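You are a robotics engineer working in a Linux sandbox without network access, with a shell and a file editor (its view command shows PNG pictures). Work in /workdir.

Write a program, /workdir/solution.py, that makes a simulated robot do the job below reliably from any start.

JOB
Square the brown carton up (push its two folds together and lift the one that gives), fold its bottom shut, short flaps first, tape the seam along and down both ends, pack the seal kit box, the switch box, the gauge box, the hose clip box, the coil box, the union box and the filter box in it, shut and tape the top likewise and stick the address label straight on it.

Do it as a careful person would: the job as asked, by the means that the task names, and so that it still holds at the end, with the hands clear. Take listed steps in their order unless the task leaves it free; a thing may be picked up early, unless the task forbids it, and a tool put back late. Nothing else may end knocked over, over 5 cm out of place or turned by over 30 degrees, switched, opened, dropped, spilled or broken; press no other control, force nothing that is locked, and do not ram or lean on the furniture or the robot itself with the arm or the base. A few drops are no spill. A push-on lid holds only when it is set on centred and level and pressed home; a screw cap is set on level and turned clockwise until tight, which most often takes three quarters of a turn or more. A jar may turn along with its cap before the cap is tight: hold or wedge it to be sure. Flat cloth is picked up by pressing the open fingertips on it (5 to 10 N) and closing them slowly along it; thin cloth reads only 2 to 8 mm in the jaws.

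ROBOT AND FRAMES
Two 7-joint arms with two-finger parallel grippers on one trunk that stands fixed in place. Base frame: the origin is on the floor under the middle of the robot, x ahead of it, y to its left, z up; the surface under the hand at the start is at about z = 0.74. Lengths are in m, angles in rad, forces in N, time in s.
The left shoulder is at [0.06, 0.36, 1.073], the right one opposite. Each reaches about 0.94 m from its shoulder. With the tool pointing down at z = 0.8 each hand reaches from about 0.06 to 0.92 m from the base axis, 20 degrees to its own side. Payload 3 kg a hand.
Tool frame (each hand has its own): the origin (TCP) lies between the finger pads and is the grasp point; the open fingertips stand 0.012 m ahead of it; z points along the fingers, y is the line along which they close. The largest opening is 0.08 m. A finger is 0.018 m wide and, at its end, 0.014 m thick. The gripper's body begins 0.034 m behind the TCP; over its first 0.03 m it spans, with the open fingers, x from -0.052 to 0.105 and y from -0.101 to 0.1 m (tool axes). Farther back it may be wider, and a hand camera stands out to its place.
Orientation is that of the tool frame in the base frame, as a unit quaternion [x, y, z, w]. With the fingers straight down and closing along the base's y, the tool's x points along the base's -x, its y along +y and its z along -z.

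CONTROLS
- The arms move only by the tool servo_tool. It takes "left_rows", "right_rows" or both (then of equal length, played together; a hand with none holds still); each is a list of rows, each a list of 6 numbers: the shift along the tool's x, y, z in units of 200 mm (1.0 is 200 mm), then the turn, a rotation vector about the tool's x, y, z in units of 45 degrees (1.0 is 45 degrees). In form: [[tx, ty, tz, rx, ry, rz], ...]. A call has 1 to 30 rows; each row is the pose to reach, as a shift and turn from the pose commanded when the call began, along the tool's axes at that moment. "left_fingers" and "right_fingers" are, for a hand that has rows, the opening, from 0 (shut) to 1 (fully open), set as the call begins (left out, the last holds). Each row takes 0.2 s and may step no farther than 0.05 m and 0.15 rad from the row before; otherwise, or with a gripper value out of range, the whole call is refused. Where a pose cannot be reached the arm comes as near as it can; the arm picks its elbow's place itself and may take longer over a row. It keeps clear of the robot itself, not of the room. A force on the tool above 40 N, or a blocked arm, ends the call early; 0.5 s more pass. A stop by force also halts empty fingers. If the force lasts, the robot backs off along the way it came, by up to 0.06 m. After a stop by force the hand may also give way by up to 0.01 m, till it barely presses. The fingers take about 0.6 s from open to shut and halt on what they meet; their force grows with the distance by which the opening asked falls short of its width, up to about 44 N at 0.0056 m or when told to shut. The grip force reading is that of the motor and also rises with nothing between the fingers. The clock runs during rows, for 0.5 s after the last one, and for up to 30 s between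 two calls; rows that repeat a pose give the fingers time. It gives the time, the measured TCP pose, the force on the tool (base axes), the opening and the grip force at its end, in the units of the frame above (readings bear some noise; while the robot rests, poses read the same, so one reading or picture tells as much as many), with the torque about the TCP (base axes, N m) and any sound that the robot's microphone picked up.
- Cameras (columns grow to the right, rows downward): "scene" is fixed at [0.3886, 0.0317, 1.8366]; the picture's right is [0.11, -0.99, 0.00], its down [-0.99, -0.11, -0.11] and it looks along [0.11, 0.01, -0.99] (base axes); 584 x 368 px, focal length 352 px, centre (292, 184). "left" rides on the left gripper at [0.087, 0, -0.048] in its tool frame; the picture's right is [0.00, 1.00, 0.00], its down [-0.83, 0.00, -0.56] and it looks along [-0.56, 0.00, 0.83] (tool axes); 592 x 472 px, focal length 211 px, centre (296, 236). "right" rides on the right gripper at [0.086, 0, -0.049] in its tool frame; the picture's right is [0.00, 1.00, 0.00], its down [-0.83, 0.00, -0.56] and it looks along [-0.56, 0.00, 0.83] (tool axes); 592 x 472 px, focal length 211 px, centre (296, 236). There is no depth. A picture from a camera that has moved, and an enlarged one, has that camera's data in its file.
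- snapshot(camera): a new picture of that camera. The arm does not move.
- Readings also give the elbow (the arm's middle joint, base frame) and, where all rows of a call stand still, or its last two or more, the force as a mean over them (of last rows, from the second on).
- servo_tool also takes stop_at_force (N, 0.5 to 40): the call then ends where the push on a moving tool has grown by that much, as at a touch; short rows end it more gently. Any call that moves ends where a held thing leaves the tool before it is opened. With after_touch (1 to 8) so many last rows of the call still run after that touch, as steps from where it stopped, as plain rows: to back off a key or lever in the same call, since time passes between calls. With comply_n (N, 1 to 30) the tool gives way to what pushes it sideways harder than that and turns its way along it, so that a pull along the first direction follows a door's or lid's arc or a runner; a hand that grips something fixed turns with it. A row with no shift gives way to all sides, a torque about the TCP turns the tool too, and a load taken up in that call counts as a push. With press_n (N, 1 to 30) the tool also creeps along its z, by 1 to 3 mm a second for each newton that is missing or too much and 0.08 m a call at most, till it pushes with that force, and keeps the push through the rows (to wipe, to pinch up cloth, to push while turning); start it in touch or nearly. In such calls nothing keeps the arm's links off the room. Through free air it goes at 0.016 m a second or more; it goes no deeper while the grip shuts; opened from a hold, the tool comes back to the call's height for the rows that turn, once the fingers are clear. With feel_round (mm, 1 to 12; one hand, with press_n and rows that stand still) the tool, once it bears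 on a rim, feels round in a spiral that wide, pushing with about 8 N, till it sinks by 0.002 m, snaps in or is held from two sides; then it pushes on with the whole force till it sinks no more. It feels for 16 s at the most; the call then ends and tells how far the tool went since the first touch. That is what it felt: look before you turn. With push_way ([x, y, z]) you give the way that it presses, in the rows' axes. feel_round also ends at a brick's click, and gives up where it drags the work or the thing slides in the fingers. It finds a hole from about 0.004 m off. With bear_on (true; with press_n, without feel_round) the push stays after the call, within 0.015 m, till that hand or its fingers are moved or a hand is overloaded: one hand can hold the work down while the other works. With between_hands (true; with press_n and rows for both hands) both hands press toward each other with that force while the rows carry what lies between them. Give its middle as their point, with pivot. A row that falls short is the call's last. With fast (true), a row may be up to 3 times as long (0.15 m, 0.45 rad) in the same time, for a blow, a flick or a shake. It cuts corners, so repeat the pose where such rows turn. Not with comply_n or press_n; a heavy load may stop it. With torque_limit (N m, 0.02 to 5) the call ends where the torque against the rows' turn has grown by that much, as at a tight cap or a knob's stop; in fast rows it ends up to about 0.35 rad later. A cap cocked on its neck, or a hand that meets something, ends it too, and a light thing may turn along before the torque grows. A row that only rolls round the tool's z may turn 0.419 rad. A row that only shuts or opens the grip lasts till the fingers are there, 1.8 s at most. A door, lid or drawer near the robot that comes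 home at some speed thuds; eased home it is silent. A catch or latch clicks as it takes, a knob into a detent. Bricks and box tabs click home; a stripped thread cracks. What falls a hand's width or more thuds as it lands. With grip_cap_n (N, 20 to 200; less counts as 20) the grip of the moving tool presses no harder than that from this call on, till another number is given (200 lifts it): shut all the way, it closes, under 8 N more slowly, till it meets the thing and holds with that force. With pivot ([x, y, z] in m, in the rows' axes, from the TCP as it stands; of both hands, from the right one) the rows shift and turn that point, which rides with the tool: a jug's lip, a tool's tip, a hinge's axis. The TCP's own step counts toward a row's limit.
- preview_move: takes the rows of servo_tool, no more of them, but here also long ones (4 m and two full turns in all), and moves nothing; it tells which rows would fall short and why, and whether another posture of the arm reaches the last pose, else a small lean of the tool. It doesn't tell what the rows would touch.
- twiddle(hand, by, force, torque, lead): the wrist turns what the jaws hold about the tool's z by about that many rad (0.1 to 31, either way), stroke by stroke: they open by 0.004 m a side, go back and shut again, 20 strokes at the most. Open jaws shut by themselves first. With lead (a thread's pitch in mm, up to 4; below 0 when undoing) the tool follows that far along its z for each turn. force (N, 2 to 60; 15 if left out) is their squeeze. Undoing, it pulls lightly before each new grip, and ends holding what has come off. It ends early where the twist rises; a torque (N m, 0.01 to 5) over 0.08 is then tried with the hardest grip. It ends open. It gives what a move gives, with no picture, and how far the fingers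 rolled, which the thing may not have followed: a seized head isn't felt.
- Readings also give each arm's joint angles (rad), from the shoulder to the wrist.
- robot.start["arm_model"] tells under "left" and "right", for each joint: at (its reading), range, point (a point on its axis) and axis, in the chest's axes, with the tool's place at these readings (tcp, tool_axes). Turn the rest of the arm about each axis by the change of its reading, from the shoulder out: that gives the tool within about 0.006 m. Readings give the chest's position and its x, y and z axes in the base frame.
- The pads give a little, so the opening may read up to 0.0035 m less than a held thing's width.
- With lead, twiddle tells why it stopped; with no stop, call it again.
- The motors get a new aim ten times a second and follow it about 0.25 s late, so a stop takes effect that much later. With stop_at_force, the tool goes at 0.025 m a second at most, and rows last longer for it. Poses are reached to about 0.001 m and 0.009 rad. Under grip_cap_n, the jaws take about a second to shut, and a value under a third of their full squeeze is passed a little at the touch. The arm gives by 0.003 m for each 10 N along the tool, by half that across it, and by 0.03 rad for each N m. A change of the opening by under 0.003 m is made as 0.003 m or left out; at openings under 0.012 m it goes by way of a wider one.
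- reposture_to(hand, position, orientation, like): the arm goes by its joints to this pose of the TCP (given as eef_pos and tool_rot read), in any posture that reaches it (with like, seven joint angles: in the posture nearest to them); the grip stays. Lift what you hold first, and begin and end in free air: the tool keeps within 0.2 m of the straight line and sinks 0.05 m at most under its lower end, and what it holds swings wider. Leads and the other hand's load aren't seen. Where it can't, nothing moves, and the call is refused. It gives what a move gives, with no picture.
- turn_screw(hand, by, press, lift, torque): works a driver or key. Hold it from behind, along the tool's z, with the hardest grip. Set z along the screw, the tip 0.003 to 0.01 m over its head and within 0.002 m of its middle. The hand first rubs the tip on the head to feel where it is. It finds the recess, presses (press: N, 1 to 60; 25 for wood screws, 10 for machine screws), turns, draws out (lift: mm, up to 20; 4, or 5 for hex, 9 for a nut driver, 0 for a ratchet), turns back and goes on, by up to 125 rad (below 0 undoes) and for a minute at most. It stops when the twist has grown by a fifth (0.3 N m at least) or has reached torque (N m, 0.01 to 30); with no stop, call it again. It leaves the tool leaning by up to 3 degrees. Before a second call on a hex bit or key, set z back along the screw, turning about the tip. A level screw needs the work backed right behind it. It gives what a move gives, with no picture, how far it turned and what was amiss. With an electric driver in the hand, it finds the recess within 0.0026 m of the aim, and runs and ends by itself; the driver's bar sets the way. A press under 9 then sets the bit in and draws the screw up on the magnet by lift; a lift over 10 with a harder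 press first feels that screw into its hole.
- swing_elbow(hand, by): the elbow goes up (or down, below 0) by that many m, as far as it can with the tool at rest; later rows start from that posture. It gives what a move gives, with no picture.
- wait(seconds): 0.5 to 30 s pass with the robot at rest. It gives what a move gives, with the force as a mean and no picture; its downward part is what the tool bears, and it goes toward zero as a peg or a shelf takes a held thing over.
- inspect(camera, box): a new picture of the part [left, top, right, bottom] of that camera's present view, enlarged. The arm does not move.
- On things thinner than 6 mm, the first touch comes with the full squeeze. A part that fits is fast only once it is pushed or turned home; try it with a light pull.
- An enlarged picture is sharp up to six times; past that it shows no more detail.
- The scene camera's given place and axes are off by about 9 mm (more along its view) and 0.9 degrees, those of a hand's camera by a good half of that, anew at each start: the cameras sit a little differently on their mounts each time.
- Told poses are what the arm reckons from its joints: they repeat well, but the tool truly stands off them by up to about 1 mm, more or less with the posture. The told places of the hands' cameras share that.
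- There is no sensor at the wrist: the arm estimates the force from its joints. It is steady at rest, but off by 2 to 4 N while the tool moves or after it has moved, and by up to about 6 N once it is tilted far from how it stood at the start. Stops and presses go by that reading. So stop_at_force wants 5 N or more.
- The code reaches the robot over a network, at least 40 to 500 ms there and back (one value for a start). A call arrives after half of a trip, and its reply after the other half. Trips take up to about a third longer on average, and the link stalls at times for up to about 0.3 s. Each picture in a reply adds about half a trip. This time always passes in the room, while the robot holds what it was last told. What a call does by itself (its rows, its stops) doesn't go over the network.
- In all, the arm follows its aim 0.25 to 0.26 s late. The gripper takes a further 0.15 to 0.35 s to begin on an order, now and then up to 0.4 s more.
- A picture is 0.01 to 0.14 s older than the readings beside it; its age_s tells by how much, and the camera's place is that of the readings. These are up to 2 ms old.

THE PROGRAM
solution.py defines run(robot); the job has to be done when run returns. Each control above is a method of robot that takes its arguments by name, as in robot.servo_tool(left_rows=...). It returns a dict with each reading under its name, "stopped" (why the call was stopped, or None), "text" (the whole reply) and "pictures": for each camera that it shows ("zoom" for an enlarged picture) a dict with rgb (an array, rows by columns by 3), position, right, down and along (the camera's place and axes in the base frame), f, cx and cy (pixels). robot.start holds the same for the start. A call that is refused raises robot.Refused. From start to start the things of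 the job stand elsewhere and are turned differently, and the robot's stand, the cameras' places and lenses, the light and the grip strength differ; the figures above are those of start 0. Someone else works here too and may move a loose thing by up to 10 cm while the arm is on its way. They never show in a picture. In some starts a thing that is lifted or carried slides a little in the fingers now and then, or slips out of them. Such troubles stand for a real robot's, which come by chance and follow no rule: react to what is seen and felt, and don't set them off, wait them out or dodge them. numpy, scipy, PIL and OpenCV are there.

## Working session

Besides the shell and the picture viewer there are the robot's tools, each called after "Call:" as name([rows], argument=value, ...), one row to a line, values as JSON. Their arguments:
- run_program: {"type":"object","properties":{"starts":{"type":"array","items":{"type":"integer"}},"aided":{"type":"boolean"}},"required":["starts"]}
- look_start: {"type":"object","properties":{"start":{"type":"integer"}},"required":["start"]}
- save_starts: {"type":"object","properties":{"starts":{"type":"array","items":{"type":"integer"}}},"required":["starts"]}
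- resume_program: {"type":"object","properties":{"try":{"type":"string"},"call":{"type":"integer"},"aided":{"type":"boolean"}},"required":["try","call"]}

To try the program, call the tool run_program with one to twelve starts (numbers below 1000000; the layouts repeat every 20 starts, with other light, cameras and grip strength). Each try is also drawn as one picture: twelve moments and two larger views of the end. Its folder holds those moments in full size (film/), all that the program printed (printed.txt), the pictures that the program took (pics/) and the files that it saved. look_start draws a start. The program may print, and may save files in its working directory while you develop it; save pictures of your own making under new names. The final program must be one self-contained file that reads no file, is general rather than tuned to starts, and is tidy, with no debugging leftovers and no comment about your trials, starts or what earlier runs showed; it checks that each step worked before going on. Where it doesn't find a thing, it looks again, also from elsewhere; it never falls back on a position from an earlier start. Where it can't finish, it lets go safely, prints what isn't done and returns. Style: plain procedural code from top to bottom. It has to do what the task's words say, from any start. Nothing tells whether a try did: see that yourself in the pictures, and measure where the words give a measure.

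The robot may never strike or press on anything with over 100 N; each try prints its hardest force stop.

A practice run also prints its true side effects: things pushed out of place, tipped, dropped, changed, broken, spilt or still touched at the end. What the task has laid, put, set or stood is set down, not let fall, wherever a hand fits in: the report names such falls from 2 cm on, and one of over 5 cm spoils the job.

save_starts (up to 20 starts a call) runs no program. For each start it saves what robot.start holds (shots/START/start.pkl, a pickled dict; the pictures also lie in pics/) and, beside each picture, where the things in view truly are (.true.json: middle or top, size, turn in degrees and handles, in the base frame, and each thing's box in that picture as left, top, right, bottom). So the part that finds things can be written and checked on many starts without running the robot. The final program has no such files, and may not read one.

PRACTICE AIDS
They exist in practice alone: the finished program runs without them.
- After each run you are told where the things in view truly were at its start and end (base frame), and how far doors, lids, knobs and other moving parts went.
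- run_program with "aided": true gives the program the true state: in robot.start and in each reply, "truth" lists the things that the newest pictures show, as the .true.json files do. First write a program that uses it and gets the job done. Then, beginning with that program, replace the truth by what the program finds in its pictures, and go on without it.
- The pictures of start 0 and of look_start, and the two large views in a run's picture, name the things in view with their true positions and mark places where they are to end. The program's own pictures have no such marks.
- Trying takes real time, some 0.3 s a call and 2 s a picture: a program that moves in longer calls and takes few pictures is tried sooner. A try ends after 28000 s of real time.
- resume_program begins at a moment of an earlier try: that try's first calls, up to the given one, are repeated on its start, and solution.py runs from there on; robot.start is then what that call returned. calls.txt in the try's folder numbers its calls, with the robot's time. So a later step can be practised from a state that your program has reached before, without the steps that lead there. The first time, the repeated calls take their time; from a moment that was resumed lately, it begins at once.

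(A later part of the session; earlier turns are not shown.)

```bash
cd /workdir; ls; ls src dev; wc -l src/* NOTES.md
```

```text
NOTES.md
dev
pics
runs
shots
solution.py
src
start0
tmp
dev:
grid.py
kin.py
kinlib.py
layouts.py
lib0.py
loc.py
mk.sh
mont.py
o.py
off.py
p1.py
p10.py
p11.py
p12.py
p13.py
p14.py
p15.py
p16.py
p17.py
p18.py
p19.py
p2.py
p20.py
p21.py
p3.py
p4.py
p5.py
p6.py
p7.py
p8.py
p9.py
steps.py
tri.py

src:
a_base.py
b_const.py
c_steps.py
  262 src/a_base.py
   22 src/b_const.py
  379 src/c_steps.py
   37 NOTES.md
  700 total
```

```bash
cd /workdir; cat src/a_base.py src/b_const.py
```

```text
"""Square a carton, tape its bottom, pack seven boxes, tape its top and label it.

Poses are 4 x 4 matrices in the base frame, lengths are in metres and angles in degrees.
The carton's frame lies on the floor under its middle, with x along the seam and z up.
"""
import cv2
import numpy as np
from scipy.optimize import least_squares
from scipy.spatial.transform import Rotation

HANDS = {"left": 1, "right": -1}
X, Y, Z = np.eye(3)
TABLE = 0.74
state = {}


class Failed(Exception):
    """A move or a step could not be done."""


# ---------------------------------------------------------------- geometry

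def sin(degrees):
    return np.sin(np.radians(degrees))


def cos(degrees):
    return np.cos(np.radians(degrees))


def unit(vector):
    return np.asarray(vector, float) / np.linalg.norm(vector)


def wrap(degrees, period=360.0):
    return (degrees + period / 2) % period - period / 2


def shift(x, y, z):
    pose = np.eye(4)
    pose[:3, 3] = x, y, z
    return pose


def turn(axis, degrees):
    cross = np.array([[0, -axis[2], axis[1]], [axis[2], 0, -axis[0]], [-axis[1], axis[0], 0]])
    pose = np.eye(4)
    pose[:3, :3] += sin(degrees) * cross + (1 - cos(degrees)) * cross @ cross
    return pose


def ground(x, y, yaw):
    return shift(x, y, 0) @ turn(Z, yaw)


def yaw_of(pose):
    return np.degrees(np.arctan2(pose[1, 0], pose[0, 0]))


def carry(pose, points):
    return np.asarray(points, float) @ pose[:3, :3].T + pose[:3, 3]


def raised(pose, height):
    return shift(0, 0, height) @ pose


def tool(position, along, camera):
    """A hand pose with the fingers pointing along one direction and the camera toward another."""
    z = unit(along)
    y = unit(np.cross(z, camera))
    pose = shift(*position)
    pose[:3, :3] = np.column_stack([np.cross(y, z), y, z])
    return pose


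def down(x, y, z, yaw=0.0):
    """A hand pose with the fingers straight down; at yaw 0 the camera is on the robot's side."""
    return shift(x, y, z) @ turn(Z, yaw) @ tool([0, 0, 0], -Z, -X)


def twist(start, end):
    """The rotation vector from one pose to another, in the axes of the first."""
    return Rotation.from_matrix(start[:3, :3].T @ end[:3, :3]).as_rotvec()


def apart(start, end):
    return np.linalg.norm(end[:3, 3] - start[:3, 3]), np.linalg.norm(twist(start, end))


def blend(start, end, part):
    pose = shift(*(start[:3, 3] + part * (end[:3, 3] - start[:3, 3])))
    pose[:3, :3] = start[:3, :3] @ Rotation.from_rotvec(part * twist(start, end)).as_matrix()
    return pose


def steps(first, last, count):
    return np.linspace(first, last, count + 1)[1:]


# ---------------------------------------------------------------- arms

def call(control, **arguments):
    try:
        state["reply"] = getattr(state["robot"], control)(**arguments)
    except state["robot"].Refused as refusal:
        raise Failed(f"the robot refused a move ({refusal})") from refusal
    return state["reply"]


def pose_of(hand):
    pose = shift(*state["reply"][hand + "_eef_pos"])
    pose[:3, :3] = Rotation.from_quat(state["reply"][hand + "_tool_rot"]).as_matrix()
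    return pose


def opening(hand):
    return state["reply"][hand + "_gripper_width"]


def force_on(hand):
    return np.array(state["reply"][hand + "_ft_force"], float)


def move(paths, step=0.045, grip=None, touch=None):
    """Lead hands through lists of poses together, by at most `step` a row (one value or one a pose).

    With `touch` the move ends where the push has grown by that many newtons, and tells if it did.
    """
    count = max(len(path) for path in paths.values())
    paths = {hand: [state["aim"][hand]] + list(path) + [path[-1]] * (count - len(path))
             for hand, path in paths.items()}
    rows = []
    for index, limit in enumerate(np.broadcast_to(step, count)):
        gaps = np.array([apart(path[index], path[index + 1]) for path in paths.values()])
        pieces = int(np.ceil(max(1, gaps[:, 0].max() / limit, gaps[:, 1].max() / min(0.14, 14 * limit))))
        rows += [{hand: blend(path[index], path[index + 1], part) for hand, path in paths.items()}
                 for part in steps(0, 1, pieces)]
    while rows:
        aim = state["aim"]
        size = next((index for index, row in enumerate(rows[:30])
                     if any(apart(aim[hand], row[hand])[1] > 2.8 for hand in row)), 30)
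        batch, rows = rows[:size], rows[size:]
        arguments = {} if touch is None else {"stop_at_force": touch}
        for hand in paths:
            back = np.linalg.inv(aim[hand])
            arguments[hand + "_rows"] = [[*map(float, (back @ row[hand])[:3, 3] / 0.2),
                                          *map(float, twist(aim[hand], row[hand]) / (np.pi / 4))] for row in batch]
            if grip is not None:
                arguments[hand + "_fingers"] = float(np.clip(grip / 0.08, 0, 1))
        stopped = call("servo_tool", **arguments)["stopped"]
        misses = np.array([apart(pose_of(hand), batch[-1][hand]) for hand in paths])
        astray = misses[:, 0].max() > 0.018 or misses[:, 1].max() > 0.09
        aim.update({hand: pose_of(hand) if stopped or astray else batch[-1][hand] for hand in paths})
        if stopped and touch is not None:
            return True
        if stopped or astray:
            raise Failed(stopped or "a hand fell short of its pose")
    return False


def go(hand, *poses, **options):
    return move({hand: poses or [state["aim"][hand]]}, **options)


def set_grip(hand, width):
    go(hand, *[state["aim"][hand]] * 4, grip=width)


def arm_chain(hand, joints):
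    """The hand's pose at these joint angles (rad), and how it changes with each of them."""
    model, chest = state["arms"][hand], state["chest"]
    pose, points, axes = chest, [], []
    for point, axis, change in zip(model["point"], model["axis"], joints - model["at"]):
        points.append(carry(pose, point))
        axes.append(pose[:3, :3] @ axis)
        swing = turn(axis, np.degrees(change))
        swing[:3, 3] = point - swing[:3, :3] @ point
        pose = pose @ swing
    pose = pose @ tool(model["tcp"], model["tool_axes"][2], model["tool_axes"][0])
    axes = np.array(axes)
    return pose, np.vstack([np.cross(axes, pose[:3, 3] - points).T, 0.3 * axes.T])


def solve_arm(hand, goal, joints, rounds, pull):
    """Joint angles near the given ones that reach a pose, and how much room they leave (below 0: none)."""
    low, high = state["arms"][hand]["range"].T
    for remaining in range(rounds, -1, -1):
        pose, slopes = arm_chain(hand, joints)
        error = np.r_[goal[:3, 3] - pose[:3, 3], 0.3 * pose[:3, :3] @ twist(pose, goal)]
        if not remaining:
            break
        inverse = slopes.T @ np.linalg.inv(slopes @ slopes.T + 1e-4 * np.eye(6))
        change = inverse @ error
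        if remaining > 3:
            strain = 3 * ((2 * joints - low - high) / (high - low)) ** 5 + joints * np.eye(7)[2]
            change -= pull * (np.eye(7) - inverse @ slopes) @ strain
        joints = np.clip(joints + change / max(1, np.abs(change).max() / 0.3), low, high)
    room = min(np.minimum(joints - low, high - joints).min(), 5 * np.linalg.svd(slopes)[1][-1], 0.45)
    return joints, room if np.linalg.norm(error) < 0.003 else -np.linalg.norm(error)


def plan_posture(hand, path, wrist_over=False):
    """The posture at the first pose of a path that leaves the joints most room all along it."""
    seeds = [[0.3, 0.3, 0, 2, forearm, 1.2, roll] for forearm in (0, 1.5, -1.5) for roll in (-2.5, -0.8, 1.0)]
    if wrist_over:
        seeds += [[1.2, 1.2, -1.15, 1.9, 2.5, 0.6, -3], [0, 0.7, 0.1, 1.9, -2.2, 0.5, 0.9], [1, 1.2, -1, 2, 0, -0.2, -0.5]]
    best, tried = (-9.0, -9.0, None), []
    for seed in seeds:
        first, room = solve_arm(hand, path[0], np.array(seed, float), 30, 0.02 if wrist_over else 0.15)
        if room < 0 or any(np.abs(first - other).max() < 0.3 for other in tried):
            continue
        tried.append(first)
        joints = first
        for start, end in zip(path, path[1:]):
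            distance, angle = apart(start, end)
            for part in steps(0, 1, 1 + int(max(distance / 0.1, angle / 0.4))):
                joints, here = solve_arm(hand, blend(start, end, part), joints, 5, 0.1)
                room = min(room, here)
        merit = room - 0.04 * abs(first[2]) - 0.02 * abs(first[4]) - 0.01 * abs(first[6] + 0.8)
        if merit > best[0]:
            best = merit, room, first
    return best[1:]


def travel(hand, *path, wrist_over=False):
    """Swing the arm through free air to the first pose of a path, in a posture that suits the rest."""
    joints = plan_posture(hand, path, wrist_over)[1]
    if joints is None:
        raise Failed(f"the {hand} arm cannot reach its place")
    quaternion = Rotation.from_matrix(path[0][:3, :3]).as_quat()
    stopped = call("reposture_to", hand=hand, position=path[0][:3, 3].tolist(),
                   orientation=quaternion.tolist(), like=joints.tolist())["stopped"]
    state["aim"][hand] = pose_of(hand)
    if stopped:
        raise Failed(stopped)


def rest_pose(hand):
    """Where a hand waits: high beside the work, with the carton in its camera's view."""
    x, y = state["spot"]
    return down(x - 0.09, y + 0.27 * HANDS[hand], TABLE + 0.42)


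def park(*hands):
    for hand in hands or HANDS:
        distance, angle = apart(pose_of(hand), rest_pose(hand))
        if distance > 0.01 or angle > 0.05:
            travel(hand, rest_pose(hand))


def begin(robot):
    start = robot.start
    chest = tool(start["chest position"], start["chest axes"][2], start["chest axes"][0])
    arms = {hand: {key: np.array(value, float) for key, value in model.items()}
            for hand, model in start["arm_model"].items()}
    for model in arms.values():
        model["axis"] /= np.linalg.norm(model["axis"], axis=1, keepdims=True)
    state.clear()
    state.update(robot=robot, reply=start, chest=chest, arms=arms)
    state["aim"] = {hand: pose_of(hand) for hand in HANDS}


# ---------------------------------------------------------------- the things

CARD, FLAP = 0.0035, 0.086
HALF_LONG, HALF_SHORT = 0.12, 0.0853
BOTTOM_RIM, TOP_RIM = TABLE + 0.1865, TABLE + 0.1025    # height of the long flaps' creases, for either end up
CAMERA_OFFSET = 0.0265                                  # a hand fits in the carton this far off its middle
GUN_GRIP, ROLLER, ROLLER_RADIUS = 0.055, (0.2327, -0.0364), 0.0115    # from the middle of the gun's handle
FEEDER_TOP = TABLE + 0.075

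# "stow": the lane, the box's distance from the seam, the hand's lean, the height of what the box
# rests on, and the opening to which the fingers spread to push the box to the carton's end.
BOXES = {
    "seal kit box": {"size": (0.090, 0.052, 0.024), "stow": (1, 0.032, 25, 0.0035, 0)},
    "switch box": {"size": (0.072, 0.042, 0.028), "stow": (1, 0.036, 25, 0.031, 0.08)},
    "gauge box": {"size": (0.055, 0.055, 0.036), "stow": (-1, 0.047, 25, 0.0035, 0.066)},
    "hose clip box": {"size": (0.060, 0.048, 0.030), "stow": (-1, 0.037, 0, 0.0035, 0)},
    "coil box": {"size": (0.052, 0.046, 0.040), "stow": (1, 0.034, 0, 0.0035, 0)},
    "union box": {"size": (0.058, 0.040, 0.026), "stow": (1, 0.034, 0, 0.0435, 0)},
    "filter box": {"size": (0.042, 0.042, 0.038), "stow": (-1, 0.034, 0, 0.0335, 0)},
}
```

```bash
cd /workdir; cat src/c_steps.py; cat dev/o.py
```

```text
# ---------------------------------------------------------------- the carton's walls

def both(pose_for, *values):
    """Paths for the two hands from a function of the hand's side and each of the values."""
    return {hand: [pose_for(side, value) for value in values] for hand, side in HANDS.items()}


def travel_both(paths):
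    for hand, path in paths.items():
        travel(hand, *path)


def slide_flat(flat, goal):
    """Move the flat carton over the table under the right hand's fingertips."""
    press = down(0, -0.085, TABLE + 0.0225, 0)
    travel("right", raised(flat @ press, 0.15), flat @ press, goal @ press)
    go("right", raised(flat @ press, 0.02), flat @ press, step=[0.045, 0.004], grip=0.08)
    go("right", goal @ press, step=0.008)
    go("right", raised(goal @ press, 0.2))


def square_up(flat, goal):
    """Squeeze the two folds together, lift the right one, and bend the walls past square so that they stay."""
    def frame(angle):
        return blend(flat, goal, np.clip((angle - 15) / 55, 0, 1))

    def lifting(angle, squeeze, lean=0):
        fold = shift(0, -HALF_LONG - 0.17 * cos(angle) - CARD * sin(angle) + squeeze,
                     TABLE + 0.0036 + 0.17 * sin(angle))
        return frame(angle) @ fold @ turn(X, -lean) @ down(0, -0.0125, 0.0055)

    def backing(angle, squeeze):
        climb = max(angle, 48)
        across = 0.066 * (cos(48) - cos(climb)) + CARD * (sin(climb) - sin(48))
        up = 0.066 * (sin(climb) - sin(48)) + CARD * (cos(climb) - cos(48)) + np.interp(angle, [10, 20], [0, 0.001])
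        return frame(angle) @ down(0, HALF_LONG + 0.009 - squeeze + across, TABLE + 0.0126 + up, -90)

    def bending(angle, lean, depth):
        edge = shift(0, -0.0305 - 0.17 * cos(angle), TABLE + 0.007 + 0.17 * sin(angle) - depth)
        return goal @ edge @ turn(X, -lean) @ down(0, -0.095, -0.034)

    def fingers(side, angle, squeeze=None):
        squeeze = np.interp(angle, [10, 20, 40], [0.0108, 0.0034, 0.0013]) if squeeze is None else squeeze
        return backing(angle, squeeze) if side > 0 else lifting(angle, squeeze)

    wide = both(lambda side, height: raised(fingers(side, 2, -0.006), height), 0.12, 0.012, 0)
    opened = both(fingers, *steps(2, 20, 12), *steps(20, 86, 16))
    travel_both({hand: wide[hand] + opened[hand][-1:] for hand in HANDS})
    move(wide, step=[0.045, 0.03, 0.002], grip=0)
    move(both(fingers, 2), step=0.003)
    move(opened)
    go("right", lifting(86, 0.0013, 20), bending(86, 28, 0.013), step=[0.006, 0.003])
    left = state["aim"]["left"]
    go("left", shift(0, 0.04, 0.06) @ left, shift(0, 0.17, 0.2) @ left)
    go("right", *[bending(angle, np.interp(angle, [100, 125], [28, 35]), np.interp(angle, [100, 140], [0.013, 0.005]))
                  for angle in steps(86, 133, 16)])
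    call("wait", seconds=20)
    go("right", *[bending(angle, 35, 0.003) for angle in steps(133, 88.5, 24)])
    right = state["aim"]["right"]
    go("right", raised(right, 0.02), shift(0, -0.08, 0.12) @ right, step=[0.005, 0.045])
    park()


def clamp(middle, roll, half_gap):
    """Both hands' poses, nearly level, with their fingertips on either side of a point."""
    return {hand: middle @ turn(Y, roll) @ shift(0, side * half_gap, 0)
            @ tool([0, 0, 0], [0, -side * cos(10), -sin(10)], Z) @ shift(-0.006, 0, -0.012)
            for hand, side in HANDS.items()}


def clamp_paths(*stations):
    return {hand: [clamp(*station)[hand] for station in stations] for hand in HANDS}


def quarter_turn(start, end, rolls, half_width, lift, spread):
    """Clamp the carton between the hands, lift it, roll it by a right angle and set it down."""
    first, last = rolls
    tight, near, loose = half_width - 0.005, half_width + 0.008, half_width + 0.035
    top = blend(raised(start, lift), raised(end, lift), 0)
    top[2, 3] = max(start[2, 3], end[2, 3]) + lift
    over = raised(end, top[2, 3] - end[2, 3])
    move(clamp_paths((start, first, loose), (start, first, near), (start, first, tight)),
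         step=[0.045, 0.012, 0.002], grip=spread)
    move(clamp_paths((raised(start, 0.02), first, tight), (top, first, tight)), step=[0.008, 0.02])
    move(clamp_paths(*[(blend(top, over, part), first + part * (last - first), tight) for part in steps(0, 1, 16)]))
    move(clamp_paths((raised(end, 0.012), last, tight), (end, last, tight), (end, last, near), (end, last, loose)),
         step=[0.02, 0.002, 0.004, 0.015])


def tip_over(start, end, rolls, half_width, lift, spread=0.06):
    """One quarter turn, from the hands' waiting places and back."""
    wide = half_width + 0.08
    course = clamp_paths((raised(start, 0.17), rolls[0], wide), (start, rolls[0], half_width),
                         (raised(end, lift), np.mean(rolls), half_width), (end, rolls[1], half_width))
    travel_both(course)
    quarter_turn(start, end, rolls, half_width, lift, spread)
    move(clamp_paths((raised(end, 0.17), rolls[1], wide)))
    park()


def stand_up(sleeve, goal):
    """Turn the lying sleeve so that the flaps which point at the robot point up."""
    height = TABLE + 0.138
    above_middle = height - TABLE - HALF_SHORT - CARD
    tip_over(sleeve @ shift(-0.008, -0.003, height), goal @ shift(above_middle, 0, TABLE + 0.144),
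             (-45, 45), HALF_LONG + CARD, 0.075)


def turn_on_end(carton, goal):
    tip_over(carton @ shift(-0.03, 0, TABLE + 0.136), goal @ shift(0, 0, TABLE + 0.1535),
             (-45, 45), HALF_SHORT + CARD, 0.06)


def turn_upright(on_end, goal):
    tip_over(on_end @ shift(-0.035, 0, TABLE + 0.1685), goal @ shift(0.045, 0, TABLE + 0.0875),
             (-85, 5), HALF_SHORT + CARD, 0.045)


def swivel(carton, goal, rim):
    """Pinch an upright long flap with the left hand and slide the carton round to a new place."""
    options = []
    for side in (1, -1):
        for yaw in (0, 180):
            pinch = down(0, side * (HALF_SHORT + CARD / 2), rim + FLAP - 0.014, yaw)
            path = [raised(carton @ pinch, 0.1)] + [blend(carton, goal, part) @ pinch for part in (0, 0.5, 1)]
            options.append((plan_posture("left", path)[0], len(options), pinch, path))
    pinch, path = max(options)[2:]
    travel("left", *path)
    go("left", path[0], path[1], step=0.02, grip=0.045)
    set_grip("left", 0)
    distance, angle = apart(carton, goal)
    go("left", *[blend(carton, goal, part) @ pinch for part in steps(0, 1, 2 + int(angle / 0.09 + distance / 0.015))])
    set_grip("left", 0.045)
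    go("left", raised(goal @ pinch, 0.12))
    park()


# ---------------------------------------------------------------- flaps

def flap_push(frame, hinge, side, angle, reach, gap=0.0, along=0.0):
    """Shut fingers, leaning outward, on the outside of a flap whose hinge runs along the frame's x."""
    half_width, height = hinge
    hand = tool([0, 0, 0], [0, -side, -1], -X)
    normal = np.array([0, side * cos(angle), sin(angle)])
    clear = CARD + gap + 0.012 * abs(normal @ hand[:3, 2]) + 0.0115 * abs(normal @ hand[:3, 1])
    point = [along, side * (half_width - reach * sin(angle)), height + reach * cos(angle)] + clear * normal
    return frame @ shift(*point) @ hand


def fold_pair(frame, hinge, along, furthest, seconds):
    """Fold two opposite flaps together, hold them till the creases take, and let them rise again."""
    def push(side, angle, gap=0.0):
        return flap_push(frame, hinge, side, angle, np.interp(angle, [45, 90, 135], [0.061, 0.05, 0.04]), gap, along)

    hover = both(lambda side, height: raised(push(side, 0, 0.07), height), 0.11)
    course = both(push, 0, furthest)
    travel_both({hand: hover[hand] + course[hand] for hand in HANDS})
    move(both(lambda side, gap: push(side, 0, gap), 0.03, 0.008), step=[0.045, 0.015], grip=0)
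    move(both(push, *steps(-4, furthest, 26)))
    call("wait", seconds=seconds)
    move(both(push, *steps(furthest, 30, 10)))
    move(hover)
    park()


def fold_short_flaps(carton, rim, seconds):
    across = carton @ turn(Z, 90 if yaw_of(carton) < 0 else -90)
    fold_pair(across, (HALF_LONG, rim - CARD), 0.028, 110, seconds)


def fold_long_flaps(carton, rim):
    fold_pair(carton, (HALF_SHORT, rim), 0.0, 92, 10)


def crease_short_flaps(carton):
    """Bend both short flaps far into the empty carton with the gripper's body, so that they rest level."""
    def at(height):
        return carton @ down(0, -CAMERA_OFFSET, BOTTOM_RIM + height - 0.034, -90)

    travel("left", at(0.2), at(-0.047))
    go("left", at(0.12), at(0.05), at(-0.0465), step=[0.045, 0.012, 0.005], grip=0)
    call("wait", seconds=15)
    go("left", at(0.015), at(0.2), step=[0.004, 0.03])
    park()


def fold_top_long_flaps(carton):
    """The left hand keeps the short flaps down till the right one has brought a long flap over them."""
    def holding(height, back=0.0):
        hand = tool([0, -0.006, TOP_RIM + 0.0137 + height], [0, -sin(27), -cos(27)], -Y)
        return carton @ hand @ shift(0, 0, -back)

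    def leading(angle, gap=0.0):
        lean = np.interp(angle, [50, 85], [80, 45])
        hand = tool([0, 0, 0], [0, sin(lean), -cos(lean)], Z)
        normal = np.array([0, -cos(angle), sin(angle)])
        reach = np.interp(angle, [0, 20, 40, 50, 70], [0.07, 0.065, 0.052, 0.046, 0.05])
        clear = CARD + gap + 0.012 * abs(normal @ hand[:3, 2]) + 0.008 * abs(normal @ hand[:3, 0])
        return carton @ shift(*([0.05, reach * sin(angle) - HALF_SHORT, TOP_RIM + reach * cos(angle)] + clear * normal)) @ hand

    def following(angle, gap=0.0):
        return flap_push(carton, (HALF_SHORT, TOP_RIM), 1, angle, np.interp(angle, [45, 90], [0.065, 0.05]), gap, -0.03)

    travel("left", holding(0.15), holding(0))
    go("left", holding(0.045), holding(-0.004), step=[0.02, 0.005], grip=0.08)
    travel("right", raised(leading(0, 0.08), 0.12), leading(0), leading(90))
    go("right", leading(0, 0.05), leading(0, 0.008), step=[0.045, 0.015], grip=0.08)
    go("right", *[leading(angle) for angle in steps(-4, 50, 16)])
    go("left", holding(0.01), holding(0.03, 0.02), holding(0.16, 0.03), step=[0.005, 0.01, 0.04])
    go("right", *[leading(angle) for angle in steps(50, 90, 10)], leading(90, -0.004))
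    travel("left", raised(following(0, 0.07), 0.13), following(0), following(90))
    go("left", following(0, 0.03), following(0, 0.008), step=[0.045, 0.015], grip=0)
    go("left", *[following(angle) for angle in steps(-4, 92, 24)])
    call("wait", seconds=10)
    angles = steps(90, 30, 10)
    move({"left": [following(angle) for angle in angles] + [raised(following(0, 0.05), 0.12)],
          "right": [leading(angle) for angle in angles] + [raised(leading(0, 0.05), 0.14)]})
    park()


# ---------------------------------------------------------------- tape

def gun_grasp(gun):
    return gun @ down(GUN_GRIP, 0, TABLE + 0.027)


def take_gun(gun):
    grasp = gun_grasp(gun)
    travel("right", raised(grasp, 0.25), grasp)
    go("right", raised(grasp, 0.04), grip=0.05)
    if go("right", grasp, step=0.006, touch=12):
        raise Failed("the fingers met something beside the tape gun's handle")
    set_grip("right", 0)
    go("right", raised(grasp, 0.04), raised(grasp, 0.36), step=[0.01, 0.04])


def return_gun(gun):
    grasp = gun_grasp(gun)
    go("right", raised(grasp, 0.36), raised(grasp, 0.03), step=0.035)
    go("right", raised(grasp, -0.003), step=0.004, touch=8)
    set_grip("right", 0.05)
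    go("right", raised(grasp, 0.25))
    park("right")


def steadying(carton, top, height):
    """The left hand's open fingertips on the left edge of the shut carton."""
    return carton @ tool([0.02, 0.074, top + 0.0135 + height], [0, -sin(22), -cos(22)], Y)


def run_tape(carton, rim):
    """Roll tape up the far end, along the seam and down the near end, and tip the blade through it."""
    top, end = rim + CARD, HALF_LONG + CARD + ROLLER_RADIUS

    def gun(x, height, lean):
        roller = tool([x, 0, top + height], Y, [-cos(lean), 0, sin(lean)])
        return carton @ roller @ shift(ROLLER[0] - GUN_GRIP, -ROLLER[1], 0)

    def holding(height):
        return carton @ down(-0.08, 0, top + 0.012 + height)

    def roll(*stations):
        go("right", *[gun(*station[:3]) for station in stations], step=[station[3] for station in stations])

    on_top = ROLLER_RADIUS
    travel("left", holding(0.16), holding(0))
    go("left", holding(0.06), holding(-0.008), step=[0.03, 0.005], grip=0.08)
    roll((end + 0.035, 0.1, 92, 0.03), (end + 0.015, -0.055, 92, 0.02), (end - 0.008, -0.055, 92, 0.004))
    roll((end - 0.008, -0.008, 92, 0.006), (end - 0.004, on_top + 0.006, 92, 0.004),
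         (0.114, on_top + 0.004, 92, 0.004), (0.114, on_top, 92, 0.002))
    roll((0.025, on_top, 98, 0.008))
    go("left", holding(0.03), carton @ down(-0.08, 0.14, top + 0.11), step=[0.01, 0.04])
    go("left", carton @ shift(-0.05, 0.09, 0) @ np.linalg.inv(carton) @ steadying(carton, top, 0.1),
       steadying(carton, top, 0.02), steadying(carton, top, -0.009), step=[0.045, 0.03, 0.003], grip=0.06)
    roll((-0.04, on_top, 70, 0.008), (-0.116, on_top - 0.001, 45, 0.006))
    roll((-end - 0.014, on_top + 0.002, 30, 0.005), (-end - 0.014, -0.014, 12, 0.005), (0.001 - end, -0.014, 12, 0.003))
    roll((0.001 - end, -0.04, 12, 0.005), (0.001 - end, -0.072, 24, 0.005))
    roll((-0.002 - end, -0.072, 52, 0.004), (-0.03 - end, -0.072, 50, 0.005), (-0.04 - end, 0.06, 70, 0.02))
    go("left", steadying(carton, top, 0.03), carton @ shift(0, 0.1, 0) @ np.linalg.inv(carton) @ steadying(carton, top, 0.15),
       step=[0.01, 0.045])
    park("left")


# ---------------------------------------------------------------- boxes

def box_grasps(name, box):
    """The ways to take a box across its width, offset so that it lands in its lane."""
    size, (_, lane_y, _, _, _) = BOXES[name]["size"], BOXES[name]["stow"]
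    yaws = (0, 180) if size[0] - size[1] > 0.003 else (0, 90, 180, 270)
    return [box @ turn(Z, yaw) @ down(CAMERA_OFFSET - lane_y, 0, TABLE + size[2]) for yaw in yaws]


def upright_path(start, end, first_yaw, last_yaw):
    """Level poses from one point to another, turning about the vertical between two given yaws."""
    count = 1 + int(abs(last_yaw - first_yaw) / 45)
    return [down(*(start[:3, 3] + part * (end[:3, 3] - start[:3, 3])), first_yaw + part * (last_yaw - first_yaw))
            for part in steps(0, 1, count)]


def hand_yaw(pose):
    """The yaw of an upright left hand, unwrapped to the range of its wrist."""
    return wrap(yaw_of(pose @ np.linalg.inv(down(0, 0, 0))) + 70) - 70


def stow_box(name, grasp, carton):
    """Carry the held box into the carton, set it down in its lane and push it to the end if it goes there."""
    (_, width, height), (lane, _, lean, support, push) = BOXES[name]["size"], BOXES[name]["stow"]

    def at(x, z, tilt=0):
        return carton @ shift(x, lane * CAMERA_OFFSET, z) @ turn(Y, tilt) @ down(0, 0, 0, 90 * lane)

    x = -0.031 if lean else 0.0
    low = max(TABLE + 0.033 + 0.002 * bool(lean), TABLE + support + height * cos(lean) + width / 2 * sin(lean) + 0.002)
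    clear = TABLE + 0.265
    above = raised(grasp, clear - grasp[2, 3])
    go("left", raised(grasp, 0.03), above, step=[0.015, 0.04])
    go("left", *upright_path(above, at(0, clear), hand_yaw(grasp), yaw_of(carton) + 90 * lane), step=0.04)
    go("left", at(0, TABLE + 0.16), at(x, low + 0.05, lean), at(x, low + 0.015, lean), at(x, low, lean),
       step=[0.03, 0.012, 0.02, 0.004])
    set_grip("left", width + 0.012)
    go("left", at(x + 0.02 * sin(lean), low + 0.025, lean), step=0.01)
    if push:
        go("left", at(0.003, TABLE + support + height + 0.025), step=0.02)
        set_grip("left", 0)
        go("left", at(0.003, TABLE + 0.034), at(-0.006, TABLE + 0.034), step=[0.01, 0.004])
        for gap in steps(0, push, 4):
            go("left", grip=gap)
        go("left", at(0, TABLE + 0.06), step=0.01)
    elif lean:
        go("left", at(x, low + 0.05, lean), step=0.02)
    go("left", at(0, TABLE + 0.16), at(0, clear), step=[0.015, 0.03])


# ---------------------------------------------------------------- label

def label_pinch(label, back=0.0, height=0.0):
    tip = tool([-0.034 - back, 0, FEEDER_TOP + 0.018 + height], [cos(40), 0, -sin(40)], -Y)
    return label @ tip @ shift(0, 0, -0.012)


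def take_label(label):
    """Pinch the end that overhangs the feeder and lift the label off."""
    travel("right", label_pinch(label, 0.03, 0.08), label_pinch(label, 0.03), label_pinch(label), wrist_over=True)
    go("right", label_pinch(label, 0.03), label_pinch(label, 0, -0.008), label_pinch(label), step=[0.03, 0.008, 0.004], grip=0.05)
    set_grip("right", 0)
    go("right", label_pinch(label, 0, 0.03), label_pinch(label, 0, 0.17), step=[0.006, 0.025])


def lay_label(carton):
    """Touch the label's far end down, unroll it toward the hand and draw the fingers off the glue."""
    top = TOP_RIM + CARD

    def at(x, height):
        crease = tool([x - 0.015, -0.044, top + height], [cos(60), 0, -sin(60)], -Y)
        return carton @ crease @ shift(0, 0, -0.034)

    travel("right", at(0.03, 0.17), at(0.04, 0.07), at(-0.04, 0), wrist_over=True)
    travel("left", steadying(carton, top, 0.14), steadying(carton, top, 0))
    go("left", steadying(carton, top, 0.02), steadying(carton, top, -0.008), step=[0.04, 0.003], grip=0.06)
    go("right", *[at(0.076 - 0.076 * cos(angle), 0.076 * sin(angle) + 0.002) for angle in steps(70, 0, 18)], step=0.02)
    set_grip("right", 0.03)
    go("right", at(-0.015, -0.004), at(-0.04, 0.03), at(-0.04, 0.15), step=[0.004, 0.006, 0.03])
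    go("left", steadying(carton, top, 0.03), steadying(carton, top, 0.15), step=[0.01, 0.045])
    park()


def press_label(label):
    """Dab the label down from end to end."""
    def at(x, height):
        return label @ down(x, 0, TOP_RIM + CARD + 0.012 + height)

    travel("right", at(0.046, 0.15), at(0.046, 0), at(-0.046, 0))
    go("right", at(0.046, 0.015), grip=0.035)
    for x in (0.046, 0.028, 0, -0.028, -0.046):
        go("right", at(x, 0.012), at(x, -0.004), at(x, -0.004), at(x, 0.012), step=[0.02, 0.004, 0.004, 0.008])
    go("right", at(-0.046, 0.15))
    park()

import pickle,types,time,sys
for f in ('a_base','b_const','c_steps'): exec(open('/workdir/src/%s.py'%f).read())
np.set_printoptions(precision=2,suppress=True,linewidth=170)
begin(types.SimpleNamespace(start=pickle.load(open('/workdir/shots/6/start.pkl','rb'))))
# kinematic dry run: follow every move with the local IK
Q={h:np.array(state['reply'][h+'_joint angles']) for h in HANDS}; LOW={}
def note(h,r,tag):
    if r<LOW.get(h,(9,))[0]: LOW[h]=(round(float(r),2),tag,Q[h].copy())
def move(paths,step=0.045,grip=None,touch=None):
    for h,path in paths.items():
        for k,P in enumerate(path):
            a=state['aim'][h]; d,an=apart(a,P)
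            for part in steps(0,1,1+int(max(d/0.06,an/0.25))):
                Q[h],r=solve_arm(h,blend(a,P,part),Q[h],5,0.1); note(h,r,tuple(np.round(P[:3,3],2).tolist()))
            state['aim'][h]=P
    return False
def travel(h,*path,wrist_over=False):
    r,q=plan_posture(h,path,wrist_over)
    if q is None: print('  NO POSTURE',h,path[0][:3,3]); return
    Q[h]=q; state['aim'][h]=path[0]
def call(*a,**k): pass
def pose_of(h): return state['aim'][h]
def rep(tag):
    print(tag,*['%s %s'%(h[0],v) for h,v in sorted(LOW.items())]); LOW.clear()
```

```bash
cd /workdir; ls start0/pics shots/6 shots/6/pics runs | head -120; cat shots/6/pics/*scene*.true.json | head -150
```

```text
runs:
002_start17
003_start6
004_start6
005_start6
006_start6
007_start6
008_start6
009_start15
010_start15
011_start15
012_start15
013_start15
014_start15
015_start15
016_start6
017_start6
018_start6
019_start15
020_start15
021_start15
022_start15
023_start15
024_start15
025_start15
026_start15
027_start15
028_start15
029_start15
030_start15
031_start15
032_start15
033_start6
034_start15
035_start15
036_start15
037_start15
038_start15
039_start15
040_start15
041_start15
042_start15
043_start15
044_start15
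045_start15
046_start15
047_start15
048_start15
049_start15
050_start15
051_start15
052_start15
053_start15
054_start15
055_start15
056_start15
057_start15
058_start6
059_start6
060_start6
061_start6

shots/6:
pics
start.pkl

shots/6/pics:
000_left.json
000_left.png
000_left.true.json
000_right.json
000_right.png
000_right.true.json
000_scene.json
000_scene.png
000_scene.true.json

start0/pics:
000_left.json
000_left.png
000_right.json
000_right.png
000_scene.json
000_scene.png
{"time_s": 0.0, "things": [{"name": "brown carton", "centre": [0.56, -0.015, 0.742], "size": [0.24, 0.101, 0.004], "yaw": -90.0, "tilt": 0, "foot_top_z": [0.74, 0.743]}, {"name": "seal kit box", "centre": [0.486, 0.382, 0.752], "size": [0.09, 0.052, 0.024], "yaw": 154.0, "tilt": 0, "foot_top_z": [0.74, 0.764], "box": [207, 303, 231, 325]}, {"name": "brown carton inside", "top": [0.515, -0.015, 0.828], "size": [0.228, 0.158], "yaw": -90.0}, {"name": "switch box", "centre": [0.606, 0.164, 0.754], "size": [0.072, 0.042, 0.028], "yaw": -69.0, "tilt": 0, "foot_top_z": [0.74, 0.768], "box": [239, 194, 267, 227]}, {"name": "gauge box", "centre": [0.777, 0.327, 0.758], "size": [0.055, 0.055, 0.036], "yaw": 170.0, "tilt": 0, "foot_top_z": [0.74, 0.776], "box": [148, 187, 180, 218]}, {"name": "hose clip box", "centre": [0.631, 0.281, 0.755], "size": [0.06, 0.048, 0.03], "yaw": 81.0, "tilt": 0, "foot_top_z": [0.74, 0.77], "box": [203, 218, 224, 230]}, {"name": "coil box", "centre": [0.767, 0.029, 0.76], "size": [0.052, 0.046, 0.04], "yaw": 60.0, "tilt": 0, "foot_top_z": [0.74, 0.78], "box": [242, 124, 265, 148]}, {"name": "union box", "centre": [0.738, 0.112, 0.753], "size": [0.058, 0.04, 0.026], "yaw": 97.0, "tilt": 0, "foot_top_z": [0.74, 0.766], "box": [224, 150, 250, 177]}, {"name": "filter box", "centre":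 [0.439, 0.289, 0.759], "size": [0.042, 0.042, 0.038], "yaw": 90.0, "tilt": 0, "foot_top_z": [0.74, 0.778], "box": [257, 280, 269, 297]}, {"name": "address label", "centre": [0.79, -0.3, 0.815], "size": [0.076, 0.114, 0.0], "yaw": -90.0, "tilt": 0, "foot_top_z": [0.814, 0.816], "box": [313, 32, 346, 73]}, {"name": "brown carton back top flap", "centre": [0.654, -0.185, 0.752], "handles": [[0.689, -0.185, 0.752]], "moves": "turns", "axis": [0.0, 1.0, 0.0], "pivot": [0.611, -0.185, 0.752], "now": 0.0, "shut_open": [90.0, 0.0], "box": [297, 86, 377, 155]}, {"name": "brown carton back wall", "centre": [0.56, -0.185, 0.752], "moves": "turns", "axis": [-1.0, 0.0, 0.0], "pivot": [0.56, -0.305, 0.75], "now": 178.0, "shut_open": [90.0, 0.0], "box": [316, 105, 404, 183]}, {"name": "brown carton back bottom flap", "centre": [0.466, -0.185, 0.752], "handles": [[0.431, -0.224, 0.752]], "moves": "turns", "axis": [0.0, -1.0, 0.0], "pivot": [0.509, -0.185, 0.752], "now": 0.0, "shut_open": [90.0, 0.0], "box": [343, 130, 425, 205]}, {"name": "label feeder", "centre": [0.816, -0.3, 0.777], "size": [0.12, 0.118, 0.075], "yaw": -90.0, "tilt": 0, "foot_top_z": [0.74, 0.815], "box": [301, 23, 348, 84]}, {"name": "blue tape gun", "centre": [0.579, -0.453, 0.769], "size": [0.307, 0.125, 0.058], "yaw": 5.0, "tilt": 0, "foot_top_z": [0.74, 0.798], "handles": [[0.487, -0.478, 0.769]], "box": [391, 45, 474, 112]}, {"name": "brown carton front top flap", "centre": [0.654, -0.015, 0.742], "handles": [[0.689, -0.015, 0.742]], "moves": "turns", "axis": [0.0, -1.0, 0.0], "pivot": [0.611, -0.015, 0.742], "now": 0.0, "shut_open": [90.0, 0.0], "box": [250, 135, 317, 192]}]}
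```

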